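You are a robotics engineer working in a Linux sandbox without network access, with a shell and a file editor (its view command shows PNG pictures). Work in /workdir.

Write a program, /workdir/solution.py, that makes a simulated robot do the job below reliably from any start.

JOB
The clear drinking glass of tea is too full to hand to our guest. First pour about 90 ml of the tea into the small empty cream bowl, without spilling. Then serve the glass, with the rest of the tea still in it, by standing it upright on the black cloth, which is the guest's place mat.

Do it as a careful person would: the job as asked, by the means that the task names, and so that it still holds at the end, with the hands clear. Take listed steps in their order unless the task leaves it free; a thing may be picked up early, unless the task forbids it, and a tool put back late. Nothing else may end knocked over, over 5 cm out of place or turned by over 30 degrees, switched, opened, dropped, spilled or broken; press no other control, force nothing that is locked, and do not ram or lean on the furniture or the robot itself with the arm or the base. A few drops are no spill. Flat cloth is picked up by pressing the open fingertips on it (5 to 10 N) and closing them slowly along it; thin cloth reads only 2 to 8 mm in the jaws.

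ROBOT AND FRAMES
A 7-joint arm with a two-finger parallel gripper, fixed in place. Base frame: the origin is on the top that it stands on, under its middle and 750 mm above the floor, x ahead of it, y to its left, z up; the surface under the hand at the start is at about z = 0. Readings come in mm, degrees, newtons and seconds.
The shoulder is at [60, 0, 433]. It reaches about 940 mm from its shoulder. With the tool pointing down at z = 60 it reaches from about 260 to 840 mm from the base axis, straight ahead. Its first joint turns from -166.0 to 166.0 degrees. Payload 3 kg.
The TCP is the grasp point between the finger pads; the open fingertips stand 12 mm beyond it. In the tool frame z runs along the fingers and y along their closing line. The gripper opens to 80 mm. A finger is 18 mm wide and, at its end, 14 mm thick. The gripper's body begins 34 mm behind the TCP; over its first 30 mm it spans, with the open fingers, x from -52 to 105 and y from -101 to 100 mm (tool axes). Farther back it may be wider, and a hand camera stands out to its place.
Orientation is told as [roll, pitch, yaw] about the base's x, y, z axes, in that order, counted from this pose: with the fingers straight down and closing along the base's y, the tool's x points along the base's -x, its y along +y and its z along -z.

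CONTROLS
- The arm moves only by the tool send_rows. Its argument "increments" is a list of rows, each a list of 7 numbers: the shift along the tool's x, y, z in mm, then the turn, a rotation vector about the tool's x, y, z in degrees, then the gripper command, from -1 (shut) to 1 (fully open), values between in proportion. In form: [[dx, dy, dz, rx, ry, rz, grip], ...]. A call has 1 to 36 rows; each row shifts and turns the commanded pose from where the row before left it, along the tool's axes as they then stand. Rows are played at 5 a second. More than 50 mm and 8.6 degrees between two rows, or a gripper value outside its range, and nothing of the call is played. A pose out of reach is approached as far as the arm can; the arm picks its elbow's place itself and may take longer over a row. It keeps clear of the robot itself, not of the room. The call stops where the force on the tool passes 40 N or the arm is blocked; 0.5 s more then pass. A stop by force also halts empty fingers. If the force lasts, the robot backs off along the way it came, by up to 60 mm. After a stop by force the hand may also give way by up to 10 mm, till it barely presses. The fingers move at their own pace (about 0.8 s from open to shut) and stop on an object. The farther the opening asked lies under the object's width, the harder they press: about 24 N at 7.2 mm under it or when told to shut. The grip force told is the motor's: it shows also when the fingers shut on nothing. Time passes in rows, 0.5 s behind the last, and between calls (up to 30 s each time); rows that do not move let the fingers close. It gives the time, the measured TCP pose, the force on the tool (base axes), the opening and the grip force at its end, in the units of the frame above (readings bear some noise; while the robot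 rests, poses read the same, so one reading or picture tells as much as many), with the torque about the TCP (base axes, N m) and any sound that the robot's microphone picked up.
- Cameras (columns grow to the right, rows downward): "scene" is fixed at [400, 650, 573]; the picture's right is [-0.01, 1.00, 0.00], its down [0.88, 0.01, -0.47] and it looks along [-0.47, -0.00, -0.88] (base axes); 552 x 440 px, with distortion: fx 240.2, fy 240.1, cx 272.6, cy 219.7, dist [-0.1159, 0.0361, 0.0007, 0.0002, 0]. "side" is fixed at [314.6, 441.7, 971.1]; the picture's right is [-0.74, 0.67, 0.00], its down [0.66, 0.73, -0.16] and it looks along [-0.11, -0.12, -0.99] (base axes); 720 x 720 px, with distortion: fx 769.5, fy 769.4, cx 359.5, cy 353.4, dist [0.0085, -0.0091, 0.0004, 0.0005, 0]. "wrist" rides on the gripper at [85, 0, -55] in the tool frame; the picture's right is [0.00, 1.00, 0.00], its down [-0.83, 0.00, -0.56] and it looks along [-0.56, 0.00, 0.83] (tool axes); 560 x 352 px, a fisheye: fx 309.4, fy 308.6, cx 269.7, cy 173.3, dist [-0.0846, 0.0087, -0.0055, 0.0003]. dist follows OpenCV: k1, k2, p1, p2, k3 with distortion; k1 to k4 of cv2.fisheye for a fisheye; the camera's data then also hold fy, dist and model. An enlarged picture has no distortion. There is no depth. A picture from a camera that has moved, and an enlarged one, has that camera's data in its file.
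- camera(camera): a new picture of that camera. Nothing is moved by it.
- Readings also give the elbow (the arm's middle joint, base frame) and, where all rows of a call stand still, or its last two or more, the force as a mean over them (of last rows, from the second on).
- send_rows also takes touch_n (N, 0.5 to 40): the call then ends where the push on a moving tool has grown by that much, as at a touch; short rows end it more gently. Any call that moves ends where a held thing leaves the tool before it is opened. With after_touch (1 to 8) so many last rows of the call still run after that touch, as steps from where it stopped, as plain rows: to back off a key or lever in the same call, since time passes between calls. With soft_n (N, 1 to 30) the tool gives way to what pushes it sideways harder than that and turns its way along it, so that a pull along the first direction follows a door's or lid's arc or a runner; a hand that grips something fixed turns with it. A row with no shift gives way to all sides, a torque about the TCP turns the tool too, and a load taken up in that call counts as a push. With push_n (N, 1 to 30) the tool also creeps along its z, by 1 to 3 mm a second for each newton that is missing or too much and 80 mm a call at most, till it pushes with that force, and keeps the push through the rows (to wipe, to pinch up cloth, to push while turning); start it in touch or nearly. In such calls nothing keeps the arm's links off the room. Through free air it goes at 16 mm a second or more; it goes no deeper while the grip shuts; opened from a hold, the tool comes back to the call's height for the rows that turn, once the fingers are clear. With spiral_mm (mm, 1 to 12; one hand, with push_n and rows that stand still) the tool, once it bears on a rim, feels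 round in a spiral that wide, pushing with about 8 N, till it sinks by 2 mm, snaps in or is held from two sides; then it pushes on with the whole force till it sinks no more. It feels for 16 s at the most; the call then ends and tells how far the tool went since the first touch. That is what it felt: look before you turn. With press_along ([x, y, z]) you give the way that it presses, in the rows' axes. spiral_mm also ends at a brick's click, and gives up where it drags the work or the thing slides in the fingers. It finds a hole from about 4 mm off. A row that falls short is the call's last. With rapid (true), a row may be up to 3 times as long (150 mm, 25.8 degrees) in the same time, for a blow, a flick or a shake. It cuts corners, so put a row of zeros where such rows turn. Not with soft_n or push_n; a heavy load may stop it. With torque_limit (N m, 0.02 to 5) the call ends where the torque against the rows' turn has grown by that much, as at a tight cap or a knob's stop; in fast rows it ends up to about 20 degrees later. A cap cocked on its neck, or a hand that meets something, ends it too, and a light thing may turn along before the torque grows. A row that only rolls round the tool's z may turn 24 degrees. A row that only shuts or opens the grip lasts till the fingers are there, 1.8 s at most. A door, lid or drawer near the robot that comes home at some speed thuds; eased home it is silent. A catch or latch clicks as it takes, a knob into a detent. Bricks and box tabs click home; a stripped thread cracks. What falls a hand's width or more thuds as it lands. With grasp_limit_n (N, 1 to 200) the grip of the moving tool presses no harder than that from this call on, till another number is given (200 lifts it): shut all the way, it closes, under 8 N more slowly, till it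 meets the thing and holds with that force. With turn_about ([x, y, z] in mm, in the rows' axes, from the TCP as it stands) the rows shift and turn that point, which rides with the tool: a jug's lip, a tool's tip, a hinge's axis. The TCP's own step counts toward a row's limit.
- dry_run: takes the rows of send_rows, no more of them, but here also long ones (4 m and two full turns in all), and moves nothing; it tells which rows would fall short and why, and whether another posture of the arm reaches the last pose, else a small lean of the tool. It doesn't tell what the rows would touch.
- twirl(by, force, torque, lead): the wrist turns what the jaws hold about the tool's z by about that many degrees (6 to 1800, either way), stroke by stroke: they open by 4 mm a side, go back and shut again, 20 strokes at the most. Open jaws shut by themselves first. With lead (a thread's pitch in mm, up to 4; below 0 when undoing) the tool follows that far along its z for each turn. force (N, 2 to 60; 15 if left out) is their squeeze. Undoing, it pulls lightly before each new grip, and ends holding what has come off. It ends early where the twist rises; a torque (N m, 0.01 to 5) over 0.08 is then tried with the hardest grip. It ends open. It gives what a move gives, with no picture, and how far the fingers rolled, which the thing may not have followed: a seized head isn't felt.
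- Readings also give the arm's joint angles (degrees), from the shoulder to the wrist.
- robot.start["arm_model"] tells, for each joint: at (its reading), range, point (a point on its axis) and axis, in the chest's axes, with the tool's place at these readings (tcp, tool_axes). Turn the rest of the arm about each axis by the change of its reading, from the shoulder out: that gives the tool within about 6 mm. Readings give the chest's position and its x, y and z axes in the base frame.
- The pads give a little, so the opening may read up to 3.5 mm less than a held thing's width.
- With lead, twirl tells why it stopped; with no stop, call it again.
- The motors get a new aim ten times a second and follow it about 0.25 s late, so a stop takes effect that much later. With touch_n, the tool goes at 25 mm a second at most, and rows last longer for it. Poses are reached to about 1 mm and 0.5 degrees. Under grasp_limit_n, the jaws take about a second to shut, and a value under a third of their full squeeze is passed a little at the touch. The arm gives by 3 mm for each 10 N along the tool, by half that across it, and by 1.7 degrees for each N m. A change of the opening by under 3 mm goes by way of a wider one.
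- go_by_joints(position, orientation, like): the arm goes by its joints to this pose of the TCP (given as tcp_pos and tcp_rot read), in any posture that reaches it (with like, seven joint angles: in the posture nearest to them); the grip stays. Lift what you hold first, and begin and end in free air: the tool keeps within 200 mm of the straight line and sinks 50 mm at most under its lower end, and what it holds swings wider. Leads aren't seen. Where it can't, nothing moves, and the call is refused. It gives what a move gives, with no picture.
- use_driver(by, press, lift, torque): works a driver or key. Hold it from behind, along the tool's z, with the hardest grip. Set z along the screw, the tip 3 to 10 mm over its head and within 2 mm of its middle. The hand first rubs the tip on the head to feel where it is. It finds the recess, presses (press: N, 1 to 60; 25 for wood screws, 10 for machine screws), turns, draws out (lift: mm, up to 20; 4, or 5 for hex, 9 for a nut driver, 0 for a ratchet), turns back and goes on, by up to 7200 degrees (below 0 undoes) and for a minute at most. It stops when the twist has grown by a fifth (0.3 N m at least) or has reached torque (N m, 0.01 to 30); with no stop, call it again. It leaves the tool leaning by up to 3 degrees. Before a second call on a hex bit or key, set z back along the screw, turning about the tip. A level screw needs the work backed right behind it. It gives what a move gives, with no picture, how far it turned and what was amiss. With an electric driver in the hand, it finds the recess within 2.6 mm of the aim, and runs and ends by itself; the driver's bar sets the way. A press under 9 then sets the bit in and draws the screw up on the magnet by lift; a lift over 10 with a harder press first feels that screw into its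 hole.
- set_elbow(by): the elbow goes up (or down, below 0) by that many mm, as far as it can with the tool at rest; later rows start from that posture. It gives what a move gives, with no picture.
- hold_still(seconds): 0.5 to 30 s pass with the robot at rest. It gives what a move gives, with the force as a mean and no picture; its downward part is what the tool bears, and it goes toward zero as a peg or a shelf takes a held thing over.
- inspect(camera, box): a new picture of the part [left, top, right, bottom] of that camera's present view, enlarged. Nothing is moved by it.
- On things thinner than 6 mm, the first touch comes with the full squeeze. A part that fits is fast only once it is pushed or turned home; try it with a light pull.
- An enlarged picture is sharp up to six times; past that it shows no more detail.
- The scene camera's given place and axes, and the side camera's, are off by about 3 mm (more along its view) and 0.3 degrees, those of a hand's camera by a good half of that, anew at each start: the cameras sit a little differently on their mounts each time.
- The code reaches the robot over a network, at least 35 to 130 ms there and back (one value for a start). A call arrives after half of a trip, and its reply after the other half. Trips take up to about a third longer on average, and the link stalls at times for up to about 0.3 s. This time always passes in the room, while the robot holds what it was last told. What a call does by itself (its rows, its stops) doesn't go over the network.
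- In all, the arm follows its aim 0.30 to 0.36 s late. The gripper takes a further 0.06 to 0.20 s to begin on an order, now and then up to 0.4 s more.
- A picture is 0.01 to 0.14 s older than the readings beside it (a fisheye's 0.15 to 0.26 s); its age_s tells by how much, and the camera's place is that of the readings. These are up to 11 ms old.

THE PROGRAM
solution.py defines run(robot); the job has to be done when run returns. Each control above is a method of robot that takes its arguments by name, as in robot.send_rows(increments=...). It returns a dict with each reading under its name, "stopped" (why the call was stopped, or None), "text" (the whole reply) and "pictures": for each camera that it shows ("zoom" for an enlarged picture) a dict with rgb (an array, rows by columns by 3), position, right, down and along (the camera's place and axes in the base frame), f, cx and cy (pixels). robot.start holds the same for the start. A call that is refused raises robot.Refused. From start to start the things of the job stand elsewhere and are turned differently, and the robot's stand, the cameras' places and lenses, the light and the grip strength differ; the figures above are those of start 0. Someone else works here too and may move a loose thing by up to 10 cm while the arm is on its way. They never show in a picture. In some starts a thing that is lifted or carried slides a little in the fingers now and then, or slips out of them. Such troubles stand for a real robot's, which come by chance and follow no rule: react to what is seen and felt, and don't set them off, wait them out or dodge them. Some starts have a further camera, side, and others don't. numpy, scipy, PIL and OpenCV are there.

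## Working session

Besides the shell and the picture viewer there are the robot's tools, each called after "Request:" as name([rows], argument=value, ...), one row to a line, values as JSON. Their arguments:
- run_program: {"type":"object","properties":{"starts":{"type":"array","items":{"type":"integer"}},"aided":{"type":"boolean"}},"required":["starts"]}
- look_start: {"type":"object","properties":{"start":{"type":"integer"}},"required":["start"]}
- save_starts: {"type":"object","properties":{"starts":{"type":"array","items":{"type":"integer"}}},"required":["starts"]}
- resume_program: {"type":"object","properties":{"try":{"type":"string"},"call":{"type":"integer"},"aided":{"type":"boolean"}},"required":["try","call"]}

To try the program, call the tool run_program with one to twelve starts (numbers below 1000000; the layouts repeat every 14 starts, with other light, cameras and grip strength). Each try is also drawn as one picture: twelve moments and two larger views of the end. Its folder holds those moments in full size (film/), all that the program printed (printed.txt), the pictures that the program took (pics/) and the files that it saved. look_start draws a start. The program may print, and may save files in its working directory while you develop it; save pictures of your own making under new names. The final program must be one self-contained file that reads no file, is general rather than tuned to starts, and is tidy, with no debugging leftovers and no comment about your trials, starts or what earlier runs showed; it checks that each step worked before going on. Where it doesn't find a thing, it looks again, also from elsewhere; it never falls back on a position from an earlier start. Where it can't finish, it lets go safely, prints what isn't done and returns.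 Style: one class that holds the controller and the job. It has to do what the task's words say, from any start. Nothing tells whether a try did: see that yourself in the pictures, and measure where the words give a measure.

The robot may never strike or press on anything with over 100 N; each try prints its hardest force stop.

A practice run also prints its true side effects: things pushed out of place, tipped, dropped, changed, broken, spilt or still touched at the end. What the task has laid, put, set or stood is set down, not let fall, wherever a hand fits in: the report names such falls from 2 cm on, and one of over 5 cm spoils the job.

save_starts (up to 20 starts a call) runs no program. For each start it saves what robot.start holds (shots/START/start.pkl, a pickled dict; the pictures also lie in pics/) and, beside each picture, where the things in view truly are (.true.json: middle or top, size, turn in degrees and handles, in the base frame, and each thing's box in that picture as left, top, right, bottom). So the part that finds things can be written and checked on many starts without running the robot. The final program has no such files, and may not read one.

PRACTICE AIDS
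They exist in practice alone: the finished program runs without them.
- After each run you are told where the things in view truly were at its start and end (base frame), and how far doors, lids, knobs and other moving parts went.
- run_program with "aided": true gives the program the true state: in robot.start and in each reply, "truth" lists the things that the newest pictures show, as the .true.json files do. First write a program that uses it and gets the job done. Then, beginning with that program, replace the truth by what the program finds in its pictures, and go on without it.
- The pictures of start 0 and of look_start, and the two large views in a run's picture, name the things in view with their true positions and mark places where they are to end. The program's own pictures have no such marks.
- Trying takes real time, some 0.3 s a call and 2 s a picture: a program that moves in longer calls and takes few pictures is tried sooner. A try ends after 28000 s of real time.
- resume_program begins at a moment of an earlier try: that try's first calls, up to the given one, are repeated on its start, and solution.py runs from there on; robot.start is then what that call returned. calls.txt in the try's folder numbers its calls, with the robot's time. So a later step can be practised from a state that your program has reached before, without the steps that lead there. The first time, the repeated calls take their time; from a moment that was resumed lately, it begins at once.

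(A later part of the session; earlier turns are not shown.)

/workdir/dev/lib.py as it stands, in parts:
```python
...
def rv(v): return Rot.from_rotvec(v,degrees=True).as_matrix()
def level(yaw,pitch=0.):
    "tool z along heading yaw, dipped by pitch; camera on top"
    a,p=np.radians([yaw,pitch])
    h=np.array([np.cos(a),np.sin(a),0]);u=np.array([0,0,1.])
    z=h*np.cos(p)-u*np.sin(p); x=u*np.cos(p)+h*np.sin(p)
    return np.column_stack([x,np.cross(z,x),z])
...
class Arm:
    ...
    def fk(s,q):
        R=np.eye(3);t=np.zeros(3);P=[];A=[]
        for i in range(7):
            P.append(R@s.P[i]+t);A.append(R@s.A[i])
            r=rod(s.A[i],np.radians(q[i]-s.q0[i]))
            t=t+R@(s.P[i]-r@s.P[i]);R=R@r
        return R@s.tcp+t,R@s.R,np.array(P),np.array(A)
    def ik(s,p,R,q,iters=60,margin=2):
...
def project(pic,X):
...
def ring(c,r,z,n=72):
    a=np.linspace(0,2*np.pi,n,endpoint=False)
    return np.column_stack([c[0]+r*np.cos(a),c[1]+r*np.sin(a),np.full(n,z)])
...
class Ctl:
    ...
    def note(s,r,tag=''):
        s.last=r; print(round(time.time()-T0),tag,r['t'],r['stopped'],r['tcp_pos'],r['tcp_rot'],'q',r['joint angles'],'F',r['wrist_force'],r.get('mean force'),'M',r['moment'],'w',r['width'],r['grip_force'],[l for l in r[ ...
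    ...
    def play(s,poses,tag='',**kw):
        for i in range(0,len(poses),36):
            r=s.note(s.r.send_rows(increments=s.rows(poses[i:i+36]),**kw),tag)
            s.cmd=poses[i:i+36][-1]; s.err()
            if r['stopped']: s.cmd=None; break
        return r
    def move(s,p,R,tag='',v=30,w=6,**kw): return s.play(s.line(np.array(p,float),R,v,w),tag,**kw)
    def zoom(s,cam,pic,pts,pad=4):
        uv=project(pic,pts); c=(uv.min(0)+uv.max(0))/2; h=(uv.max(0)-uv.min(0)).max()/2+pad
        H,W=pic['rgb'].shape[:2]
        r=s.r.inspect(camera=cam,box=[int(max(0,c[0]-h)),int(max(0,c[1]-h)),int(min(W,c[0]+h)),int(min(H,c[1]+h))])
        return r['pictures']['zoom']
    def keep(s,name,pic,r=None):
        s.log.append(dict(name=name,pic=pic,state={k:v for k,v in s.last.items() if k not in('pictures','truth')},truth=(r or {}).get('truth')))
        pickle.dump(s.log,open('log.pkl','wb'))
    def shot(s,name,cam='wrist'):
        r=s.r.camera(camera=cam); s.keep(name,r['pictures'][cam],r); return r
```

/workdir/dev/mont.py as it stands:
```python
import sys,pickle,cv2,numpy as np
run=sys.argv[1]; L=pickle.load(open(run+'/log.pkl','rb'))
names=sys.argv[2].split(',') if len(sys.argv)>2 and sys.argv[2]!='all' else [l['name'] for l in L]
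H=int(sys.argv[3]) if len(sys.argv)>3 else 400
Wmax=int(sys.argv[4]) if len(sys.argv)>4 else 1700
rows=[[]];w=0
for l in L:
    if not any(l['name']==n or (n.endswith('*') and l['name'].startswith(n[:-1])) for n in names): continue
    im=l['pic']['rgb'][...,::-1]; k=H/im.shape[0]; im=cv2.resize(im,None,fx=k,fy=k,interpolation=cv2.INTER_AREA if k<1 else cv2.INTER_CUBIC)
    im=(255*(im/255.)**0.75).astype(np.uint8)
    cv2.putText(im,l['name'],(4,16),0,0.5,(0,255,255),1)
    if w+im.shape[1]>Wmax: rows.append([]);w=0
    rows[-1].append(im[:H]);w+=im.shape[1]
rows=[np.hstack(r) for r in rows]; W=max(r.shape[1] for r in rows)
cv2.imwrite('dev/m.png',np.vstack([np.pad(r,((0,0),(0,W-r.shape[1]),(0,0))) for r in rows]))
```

View /workdir/dev/m.png

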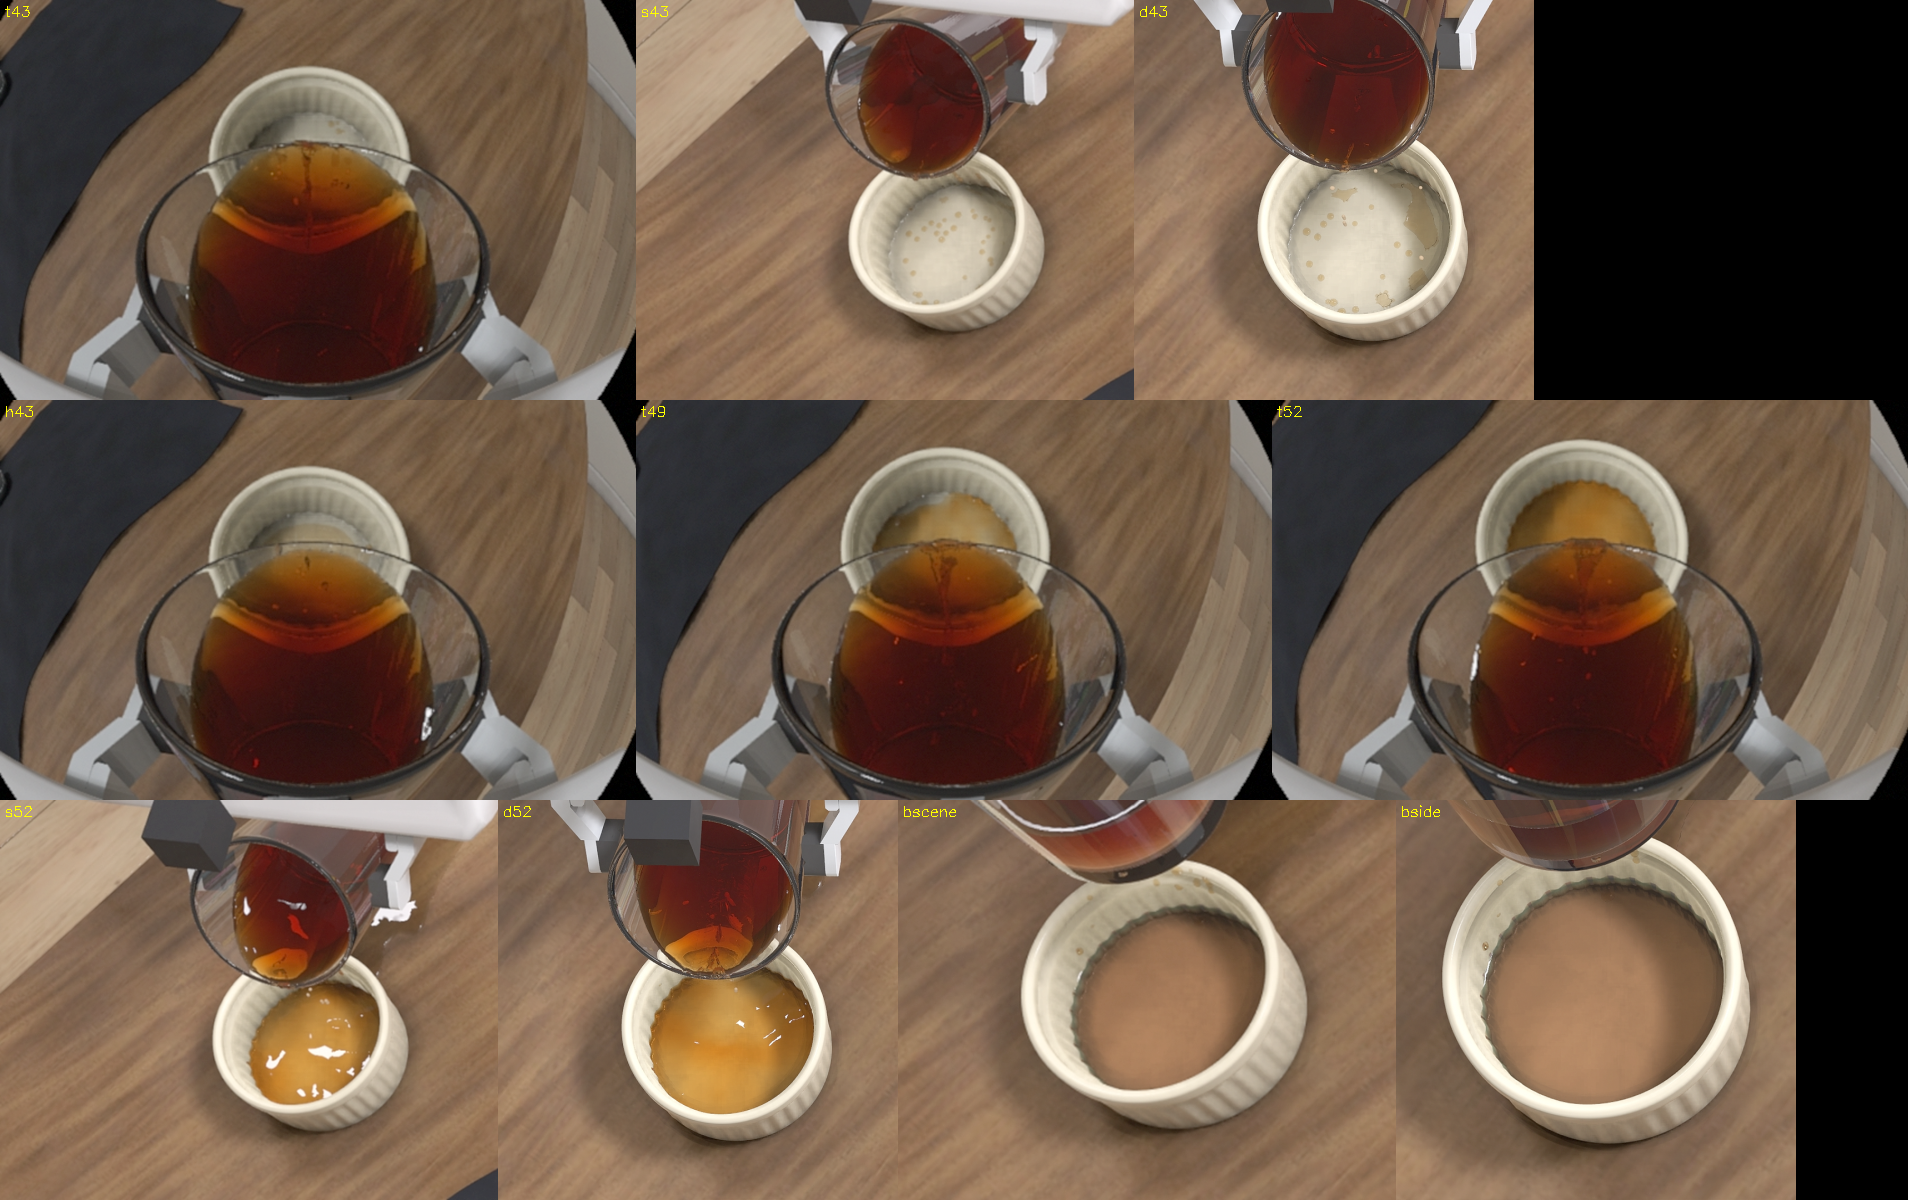

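```bash
cd /workdir; sed -n 34,44p runs/007_start6/calls.txt
cat > dev/p5.py <<'E'
def run(robot):
    import os; print(os.getcwd())
    c=Ctl(robot); s=robot.start; c.grip=-1
    b=np.array([300.,393,0]); up=np.array([0,0,1.])
    az=np.degrees(np.arctan2(b[1],b[0]-60)); yaw=az+20; h=level(yaw)[:,2]
    lip=np.array([35.2,0,45.2])
    def at(t,z,s=12): R=level(yaw,t); return b-s*h+z*up-R@lip,R
    def zl(t,s=12): return 46+7+(45-s)/np.tan(np.radians(t+2.6))
    c.cmd=at(33,46+8+33/np.tan(np.radians(35.6)))
    side=robot.camera(camera='side')['pictures']['side']; scene=robot.camera(camera='scene')['pictures']['scene']
    S=14
    ts=[37,45.5,54,62.5,69,69,69,60.5,52,43.5,35,30]
    c.play([at(t,zl(t,S),S) for t in ts],'pour'); c.shot('after')
    p,R=at(0,190); c.move(p+level(yaw)[:,1]*130,R,'back',v=25,w=4); c.shot('back0')
    for k in range(3): c.note(robot.hold_still(seconds=10),'hold')
    B=np.vstack([ring(b,110,0),ring(b,50,50)])
    c.keep(f'bscene',c.zoom('scene',scene,B)); c.keep(f'bside',c.zoom('side',side,B))
E
cat dev/lib.py dev/p5.py > solution.py
```

```text
34 146.3 s camera
35 147.5 s hold_still
36 147.7 s camera
37 147.8 s camera
38 152.3 s send_rows
39 152.5 s camera
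40 155.8 s send_rows
41 155.9 s camera
42 158.5 s hold_still
43 161.4 s send_rows
44 161.5 s camera
```

Request:
resume_program(try="007_start6", call=42, aided=true)

```text
start 6: the program ran to its end; ended at 197 s after 11 calls; force stops 0; side effects: water jar is still touched; picture: runs/008_start6/film.png
truly, at the start (base frame, mm): brush water glass middle [339.0, 773.0, 46.0], turned 161.0 degrees; brush bowl middle [300.0, 393.0, 23.0], turned 129.0 degrees; work cloth middle [51.0, 500.0, 1.0]
truly, at the end (base frame, mm): brush water glass middle [417.0, 318.0, 144.0], turned 144.0 degrees; brush bowl middle [300.0, 393.0, 23.0], turned 129.0 degrees; work cloth middle [51.0, 500.0, 1.0]
truly, parts that move: pen case lid turns from 0 (shut) to 115 (open) degrees: -0 at the start, -0 to -0 on the way, -0 at the end
/workdir/runs/008_start6
116 pour 161.9 None [286.3, 323.8, 93.7] [0.2, 60.0, -101.2] q [54.1, 30.8, -8.7, 155.2, 147.4, 67.1, 0.7] F [0.5, 0.2, -3.6] None M [0.0, 0.01, 0.0] w 76.3 42.8 []
    err [0.2  0.26 0.12] [-0.02  0.   -0.11]
127 back 165.1 None [416.0, 311.4, 155.0] [-58.3, 89.8, -159.5] q [37.9, 39.9, -16.0, 143.9, 126.7, 99.6, 4.2] F [0.6, -0.6, -3.5] None M [-0.05, 0.01, 0.01] w 76.3 42.0 []
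    err [ 0.2  -0.15  0.17] [ 0.21 -0.11  0.17]
142 hold 175.8 None [415.8, 311.4, 154.9] [-51.1, 89.7, -152.3] q [37.9, 39.9, -16.0, 143.9, 126.8, 99.6, 4.2] F [1.1, 0.0, -4.0] [0.08, -0.05, -3.5] M [-0.05, 0.02, 0.01] w 76.3 42.7 []
155 hold 186.4 None [415.9, 311.4, 154.9] [-50.8, 89.7, -152.0] q [37.9, 39.9, -16.0, 143.9, 126.8, 99.6, 4.2] F [-0.5, -0.3, -2.8] [-0.07, 0.09, -3.44] M [-0.04, 0.0, 0.0] w 76.3 42.3 []
169 hold 197.0 None [415.9, 311.4, 154.9] [-50.7, 89.7, -151.9] q [37.9, 39.9, -16.0, 143.9, 126.8, 99.6, 4.2] F [1.1, -0.5, -3.9] [0.01, -0.01, -3.42] M [-0.02, 0.01, -0.01] w 76.3 42.1 []
```

```bash
cd /workdir; python3 dev/mont.py runs/008_start6 all 440 2000
```

```text
(no output)
```

View /workdir/dev/m.png

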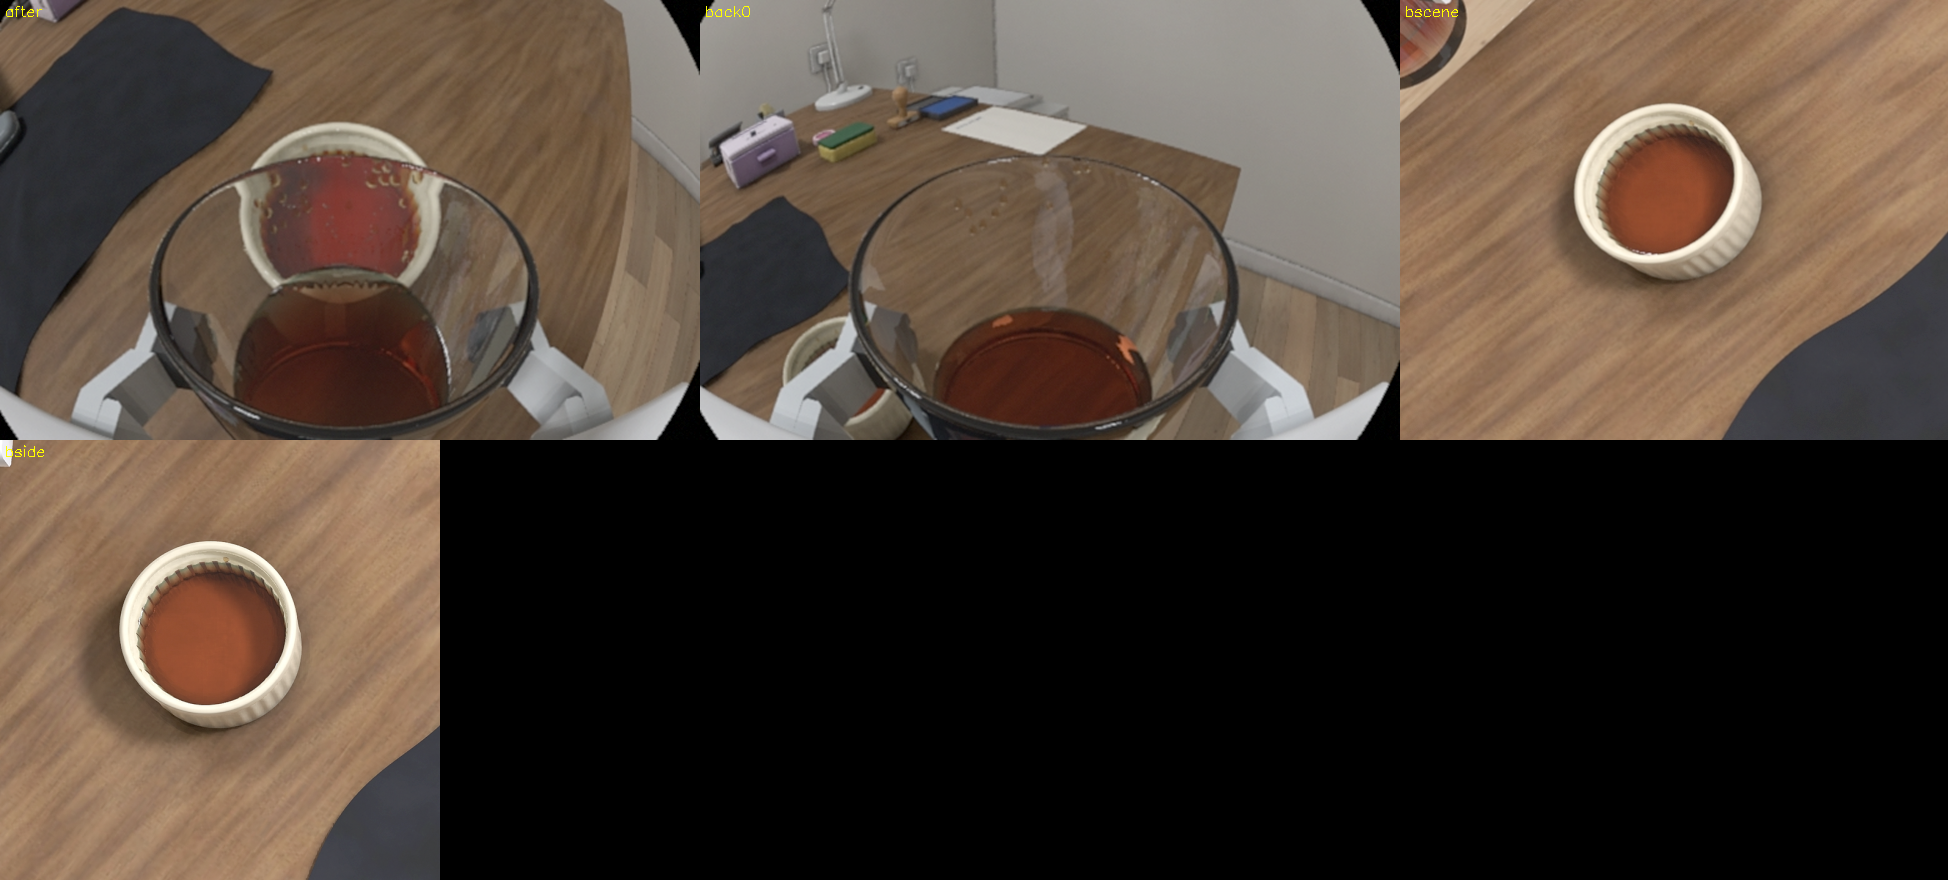

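```bash
cd /workdir; cat > dev/ctl.py <<'E'
import sys,re; sys.path.insert(0,'dev')
from lib import *
np.set_printoptions(precision=1,suppress=True,linewidth=200)
def load(f):
    out=[]
    for l in open(f):
        m=re.search(r'None (\[[^]]*\]) (\[[^]]*\]) q (\[[^]]*\])',l)
        if m: out.append([np.array(eval(m.group(i))) for i in(1,2,3)])
    return out
for run,s in(('004_start1',1),('005_start6',6),('007_start6',6),('008_start6',6)):
    a=Arm(pickle.load(open(f'shots/{s}/start.pkl','rb'))); D=load(f'runs/{run}/printed.txt')
    for (p0,r0,q0),(p1,r1,q1) in zip(D,D[1:]):
        if abs(q1-q0).max()<4: continue
        p0,R0_,_,_=a.fk(q0); p1,R1,_,_=a.fk(q1); d=Rot.from_matrix(R1@R0_.T).as_rotvec(degrees=True); q=q0.copy()
        for k in np.linspace(0,1,21)[1:]: q,e=a.ik(p0+(p1-p0)*k,rv(d*k)@R0_,q)
        print(run,q0,q1,q-q1)
E
python3 dev/ctl.py
cat > dev/plate.py <<'E'
import sys; sys.path.insert(0,'dev')
from lib import *
out=[]
for s,cam in((3,'scene'),(13,'scene'),(16,'scene')):
    p=pickle.load(open(f'shots/{s}/start.pkl','rb'))['pictures'][cam]
    x,y=np.meshgrid(np.arange(-250,250,1.),np.arange(250,-250,-1.))
    uv=project(p,np.dstack([x,y,x*0+100])).astype(np.float32); im=cv2.remap(p['rgb'][...,::-1].copy(),uv[...,0],uv[...,1],cv2.INTER_CUBIC)
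    im=(255*(im/255.)**0.5).astype(np.uint8)
    for a in range(0,501,50):
        for b in range(0,501,50): cv2.circle(im,(a,b),2 if a==250 or b==250 else 1,(0,255,0),-1)
    out.append(im)
cv2.imwrite('dev/m.png',np.hstack(out))
E
python3 dev/plate.py
```

```text
004_start1 [ 52.9  30.2   1.9 132.2 141.3  70.4   9.9] [ 54.6  48.5   2.5 118.2 143.5  73.2   6.4] [ 0.1 -0.  -0.1  0.   0.   0.   0. ]
004_start1 [ 54.6  48.5   2.5 118.2 143.5  73.2   6.4] [ 52.7  60.4   3.  110.6 142.2  81.2   3.5] [ 0.8 -0.  -0.8  0.1  0.5  0.4  0.4]
004_start1 [ 52.7  60.4   3.  110.6 142.2  81.2   3.5] [ 56.5  61.5   3.8 102.3 145.6  69.8   6.3] [-0.2  0.   0.2 -0.  -0.1 -0.1 -0.1]
004_start1 [ 56.5  61.5   3.8 102.3 145.6  69.8   6.3] [ 59.5  65.5   3.7  93.1 146.6  64.8   8.5] [-0.5  0.   0.5 -0.  -0.3 -0.2 -0.3]
005_start6 [ 57.2  46.1   0.3 107.8 139.1  69.5  16.6] [ 59.5  72.4   1.2  81.3 141.3  68.2  15.1] [ 0.6 -0.  -0.7  0.1  0.5  0.3  0.3]
005_start6 [ 59.3  72.2   1.4  81.8 141.2  68.3  14.8] [ 62.   77.    1.2  70.9 142.2  62.9  17.9] [-0.3  0.   0.4 -0.  -0.3 -0.2 -0.2]
005_start6 [ 62.   77.    1.2  70.9 142.2  62.9  17.9] [ 63.3  81.3   1.6  62.2 142.1  58.8  20. ] [ 0.3 -0.  -0.5  0.1  0.4  0.2  0.2]
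005_start6 [ 63.3  81.4   1.6  62.2 142.1  58.8  20. ] [ 63.6  73.6   1.   70.5 142.7  59.4  19.9] [-0.8  0.   1.1 -0.1 -0.8 -0.4 -0.5]
005_start6 [ 63.6  73.7   1.   70.5 142.7  59.4  19.9] [ 62.5  64.3   2.6  78.3 141.6  57.6  20.2] [ 0.9 -0.1 -1.2  0.1  0.7  0.4  0.5]
005_start6 [ 62.5  64.3   2.6  78.3 141.6  57.6  20.2] [ 43.7  37.1  -9.7 159.2 135.4 105.5  -7. ] [-1.2 -0.1  0.9 -0.1 -0.5 -0.5 -0.4]
007_start6 [ 44.1  37.2  -9.8 159.2 135.8 105.5  -6.8] [ 50.9  23.1  -7.5 159.4 144.9  68.7   1. ] [ 1.1  0.  -0.9  0.   0.1  0.2  0.3]
007_start6 [ 50.9  23.1  -7.5 159.4 144.9  68.7   1. ] [ 54.1  29.2  -7.5 154.5 148.   62.    1.3] [-1.2 -0.1  0.9 -0.1 -0.1 -0.3 -0.4]
007_start6 [ 54.   29.2  -7.5 154.5 147.9  62.    1.3] [ 55.5  28.1  -7.  153.  149.   54.5   2.7] [ 0.1  0.  -0.1  0.   0.   0.   0. ]
007_start6 [ 55.5  28.1  -7.  153.  149.   54.5   2.7] [ 56.6  27.   -6.4 151.4 148.9  47.    4.8] [ 0.2  0.  -0.2  0.   0.   0.   0.1]
007_start6 [ 56.6  27.   -6.5 151.4 148.9  47.    4.8] [ 57.6  26.6  -6.  150.  149.5  42.2   5.6] [ 0.1  0.  -0.1  0.  -0.   0.   0.1]
007_start6 [ 57.5  26.6  -6.  150.  149.5  42.2   5.6] [ 58.2  26.4  -5.6 148.7 149.2  37.8   6.8] [ 0.1  0.  -0.1  0.  -0.   0.   0. ]
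007_start6 [ 58.2  26.4  -5.6 148.7 149.2  37.8   6.8] [ 58.8  26.2  -5.1 147.3 148.9  33.3   8.5] [ 0.  0. -0.  0. -0.  0.  0.]
007_start6 [ 58.8  26.2  -5.1 147.2 148.9  33.3   8.5] [ 59.3  26.4  -4.5 145.7 148.   29.   10.2] [ 0.  0. -0.  0. -0.  0.  0.]
007_start6 [ 59.3  26.4  -4.5 145.7 148.1  29.   10.2] [ 54.4  29.4  -8.  154.3 147.8  62.    1.9] [-1.2 -0.1  0.9 -0.1 -0.1 -0.3 -0.4]
007_start6 [ 54.4  29.4  -8.  154.3 147.8  62.    1.9] [ 45.2  37.5  -8.7 157.7 138.3 104.6  -5.8] [ 0.2  0.  -0.1  0.   0.1  0.1  0.1]
008_start6 [ 54.1  30.8  -8.7 155.2 147.4  67.1   0.7] [ 37.9  39.9 -16.  143.9 126.7  99.6   4.2] [ 0.9  0.2 -0.7  0.1  0.4  0.4  0.3]
```

View /workdir/dev/m.png

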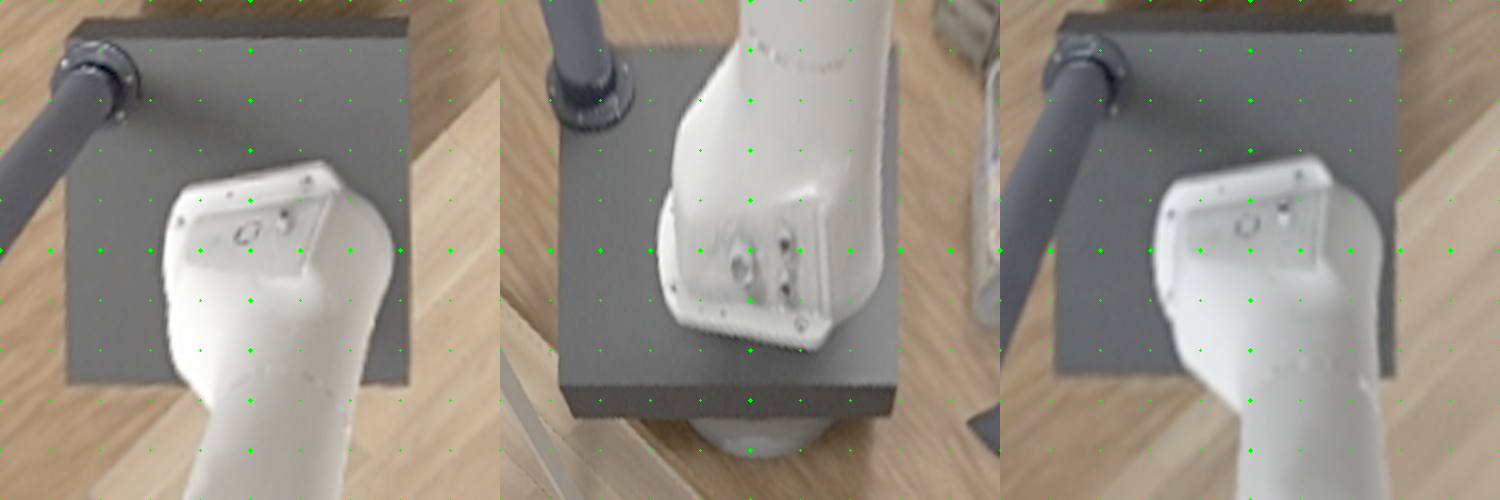

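Request:
save_starts(starts=[20,21,22,23,24,25,26,27,28,29,30,31,32,33,34,35,36,37,38,39])

```text
shots/20: start.pkl, pics/000_scene.true.json, pics/000_wrist.true.json, pics/000_side.true.json
shots/21: start.pkl, pics/000_scene.true.json, pics/000_wrist.true.json, pics/000_side.true.json
shots/22: start.pkl, pics/000_scene.true.json, pics/000_wrist.true.json, pics/000_side.true.json
shots/23: start.pkl, pics/000_scene.true.json, pics/000_wrist.true.json, pics/000_side.true.json
shots/24: start.pkl, pics/000_scene.true.json, pics/000_wrist.true.json, pics/000_side.true.json
shots/25: start.pkl, pics/000_scene.true.json, pics/000_wrist.true.json, pics/000_side.true.json
shots/26: start.pkl, pics/000_scene.true.json, pics/000_wrist.true.json, pics/000_side.true.json
shots/27: start.pkl, pics/000_scene.true.json, pics/000_wrist.true.json, pics/000_side.true.json
shots/28: start.pkl, pics/000_scene.true.json, pics/000_wrist.true.json, pics/000_side.true.json
shots/29: start.pkl, pics/000_scene.true.json, pics/000_wrist.true.json, pics/000_side.true.json
shots/30: start.pkl, pics/000_scene.true.json, pics/000_wrist.true.json, pics/000_side.true.json
shots/31: start.pkl, pics/000_scene.true.json, pics/000_wrist.true.json, pics/000_side.true.json
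shots/32: start.pkl, pics/000_scene.true.json, pics/000_wrist.true.json, pics/000_side.true.json
shots/33: start.pkl, pics/000_scene.true.json, pics/000_wrist.true.json, pics/000_side.true.json
shots/34: start.pkl, pics/000_scene.true.json, pics/000_wrist.true.json, pics/000_side.true.json
shots/35: start.pkl, pics/000_scene.true.json, pics/000_wrist.true.json, pics/000_side.true.json
shots/36: start.pkl, pics/000_scene.true.json, pics/000_wrist.true.json, pics/000_side.true.json
shots/37: start.pkl, pics/000_scene.true.json, pics/000_wrist.true.json, pics/000_side.true.json
shots/38: start.pkl, pics/000_scene.true.json, pics/000_wrist.true.json, pics/000_side.true.json
shots/39: start.pkl, pics/000_scene.true.json, pics/000_wrist.true.json, pics/000_side.true.json
```

Request:
save_starts(starts=[40,41,42,43,44,45,46,47,48,49,50,51,52,53,54,55,69,83,97,68])

```text
shots/40: start.pkl, pics/000_scene.true.json, pics/000_wrist.true.json, pics/000_side.true.json
shots/41: start.pkl, pics/000_scene.true.json, pics/000_wrist.true.json, pics/000_side.true.json
shots/42: start.pkl, pics/000_scene.true.json, pics/000_wrist.true.json, pics/000_side.true.json
shots/43: start.pkl, pics/000_scene.true.json, pics/000_wrist.true.json, pics/000_side.true.json
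shots/44: start.pkl, pics/000_scene.true.json, pics/000_wrist.true.json, pics/000_side.true.json
shots/45: start.pkl, pics/000_scene.true.json, pics/000_wrist.true.json, pics/000_side.true.json
shots/46: start.pkl, pics/000_scene.true.json, pics/000_wrist.true.json, pics/000_side.true.json
shots/47: start.pkl, pics/000_scene.true.json, pics/000_wrist.true.json, pics/000_side.true.json
shots/48: start.pkl, pics/000_scene.true.json, pics/000_wrist.true.json, pics/000_side.true.json
shots/49: start.pkl, pics/000_scene.true.json, pics/000_wrist.true.json, pics/000_side.true.json
shots/50: start.pkl, pics/000_scene.true.json, pics/000_wrist.true.json, pics/000_side.true.json
shots/51: start.pkl, pics/000_scene.true.json, pics/000_wrist.true.json, pics/000_side.true.json
shots/52: start.pkl, pics/000_scene.true.json, pics/000_wrist.true.json, pics/000_side.true.json
shots/53: start.pkl, pics/000_scene.true.json, pics/000_wrist.true.json, pics/000_side.true.json
shots/54: start.pkl, pics/000_scene.true.json, pics/000_wrist.true.json, pics/000_side.true.json
shots/55: start.pkl, pics/000_scene.true.json, pics/000_wrist.true.json, pics/000_side.true.json
shots/69: start.pkl, pics/000_scene.true.json, pics/000_wrist.true.json, pics/000_side.true.json
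shots/83: start.pkl, pics/000_scene.true.json, pics/000_wrist.true.json, pics/000_side.true.json
shots/97: start.pkl, pics/000_scene.true.json, pics/000_wrist.true.json, pics/000_side.true.json
shots/68: start.pkl, pics/000_scene.true.json, pics/000_wrist.true.json, pics/000_side.true.json
```

```bash
cd /workdir; cat > dev/data.py <<'E'
import sys,json,glob; sys.path.insert(0,'/workdir/dev')
from lib import *
def starts(): return sorted(int(p.split('/')[-1]) for p in glob.glob('/workdir/shots/*'))
def load(s):
    d=pickle.load(open(f'/workdir/shots/{s}/start.pkl','rb')); th={}
    for f in glob.glob(f'/workdir/shots/{s}/pics/*.true.json'):
        for t in json.load(open(f))['things']: th[t['name']]=t
    return d,th
E
cat > dev/col.py <<'E'
from data import *
np.set_printoptions(precision=2,suppress=True,linewidth=200)
rows={k:[] for k in('wood','ref','tea','bowl','rim','cloth')}; cams=set()
def samp(p,X):
    uv=project(p,X); H,W=p['rgb'].shape[:2]
    ok=(uv[:,0]>0)&(uv[:,0]<W-1)&(uv[:,1]>0)&(uv[:,1]<H-1)&((X-p['position'])@p['along']>0)
    if ok.mean()<0.9: return np.full(3,np.nan)
    uv=uv[ok].round().astype(int); return np.median(np.log(p['rgb'][uv[:,1],uv[:,0]]+4.),0)
T=lambda v: np.array([v[...,:3].mean(-1),v[...,0]-v[...,1],v[...,1]-v[...,2]]).T
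lay={}
for s in starts():
    d,th=load(s); g=np.array(th['brush water glass']['centre']);b=np.array(th['brush bowl']['centre']);c=np.array(th['work cloth']['centre'])
    lay.setdefault(s%14,set()).add((tuple(g[:2].tolist()),tuple(b[:2].tolist()))); cams.add((*d['pictures']['scene']['position'].round(-1).tolist(),s%14==13))
    for cam in('scene','side'):
        p=d['pictures'][cam]
        w=samp(p,np.vstack([ring((g+b)/2,30,0),ring(b,80,0),ring(g,80,0)]))
        rows['wood'].append(T(w))
        rows['tea'].append(T(samp(p,np.vstack([ring(g,r,50) for r in(5,12,20)]))-w))
        rows['bowl'].append(T(samp(p,np.vstack([ring(b,r,35) for r in(5,15,25)]))-w))
        rows['rim'].append(T(samp(p,ring(b,41,45))-w))
        rows['cloth'].append(T(samp(p,ring(c,40,2))-w))
for k,v in rows.items():
    if v: print(k,'\n',np.nanpercentile(np.array(v),[0,3,10,50,90,97,100],axis=0).T)
print({k:len(v) for k,v in lay.items()}); print(sorted(cams))
E
cd dev; python3 col.py
```

```text
wood 
 [[3.95 4.04 4.11 4.25 4.41 4.5  4.55]
 [0.17 0.24 0.26 0.31 0.35 0.38 0.49]
 [0.27 0.31 0.33 0.38 0.45 0.48 0.53]]
tea 
 [[-1.46 -1.43 -1.39 -1.29 -1.06 -0.68 -0.55]
 [-0.04  0.05  0.37  0.5   0.55  0.6   0.65]
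 [-0.36 -0.32 -0.28 -0.21 -0.16 -0.14 -0.11]]
bowl 
 [[ 0.23  0.39  0.46  0.69  0.78  0.83  0.93]
 [-0.27 -0.26 -0.26 -0.24 -0.22 -0.22 -0.18]
 [-0.26 -0.22 -0.21 -0.18 -0.15 -0.13 -0.11]]
rim 
 [[ 0.25  0.35  0.42  0.7   0.88  0.94  0.98]
 [-0.31 -0.26 -0.26 -0.24 -0.21 -0.2  -0.2 ]
 [-0.26 -0.25 -0.23 -0.2  -0.13 -0.1  -0.09]]
cloth 
 [[-1.3  -1.16 -0.9  -0.69 -0.55 -0.4  -0.22]
 [-0.36 -0.35 -0.34 -0.32 -0.29 -0.28 -0.26]
 [-0.52 -0.49 -0.48 -0.44 -0.41 -0.4  -0.38]]
{0: 1, 1: 1, 2: 1, 3: 1, 4: 1, 5: 1, 6: 1, 7: 2, 8: 1, 9: 1, 10: 1, 11: 1, 12: 1, 13: 1}
[(50.0, -650.0, 570.0, True), (50.0, -650.0, 730.0, True), (50.0, -500.0, 570.0, True), (50.0, -500.0, 730.0, True), (50.0, 650.0, 570.0, False), (50.0, 650.0, 730.0, False), (220.0, -500.0, 570.0, True), (220.0, 500.0, 730.0, False), (220.0, 650.0, 570.0, False), (220.0, 650.0, 730.0, False), (400.0, -650.0, 570.0, True), (400.0, 500.0, 570.0, False), (400.0, 500.0, 730.0, False), (400.0, 650.0, 570.0, False), (400.0, 650.0, 730.0, False)]
```

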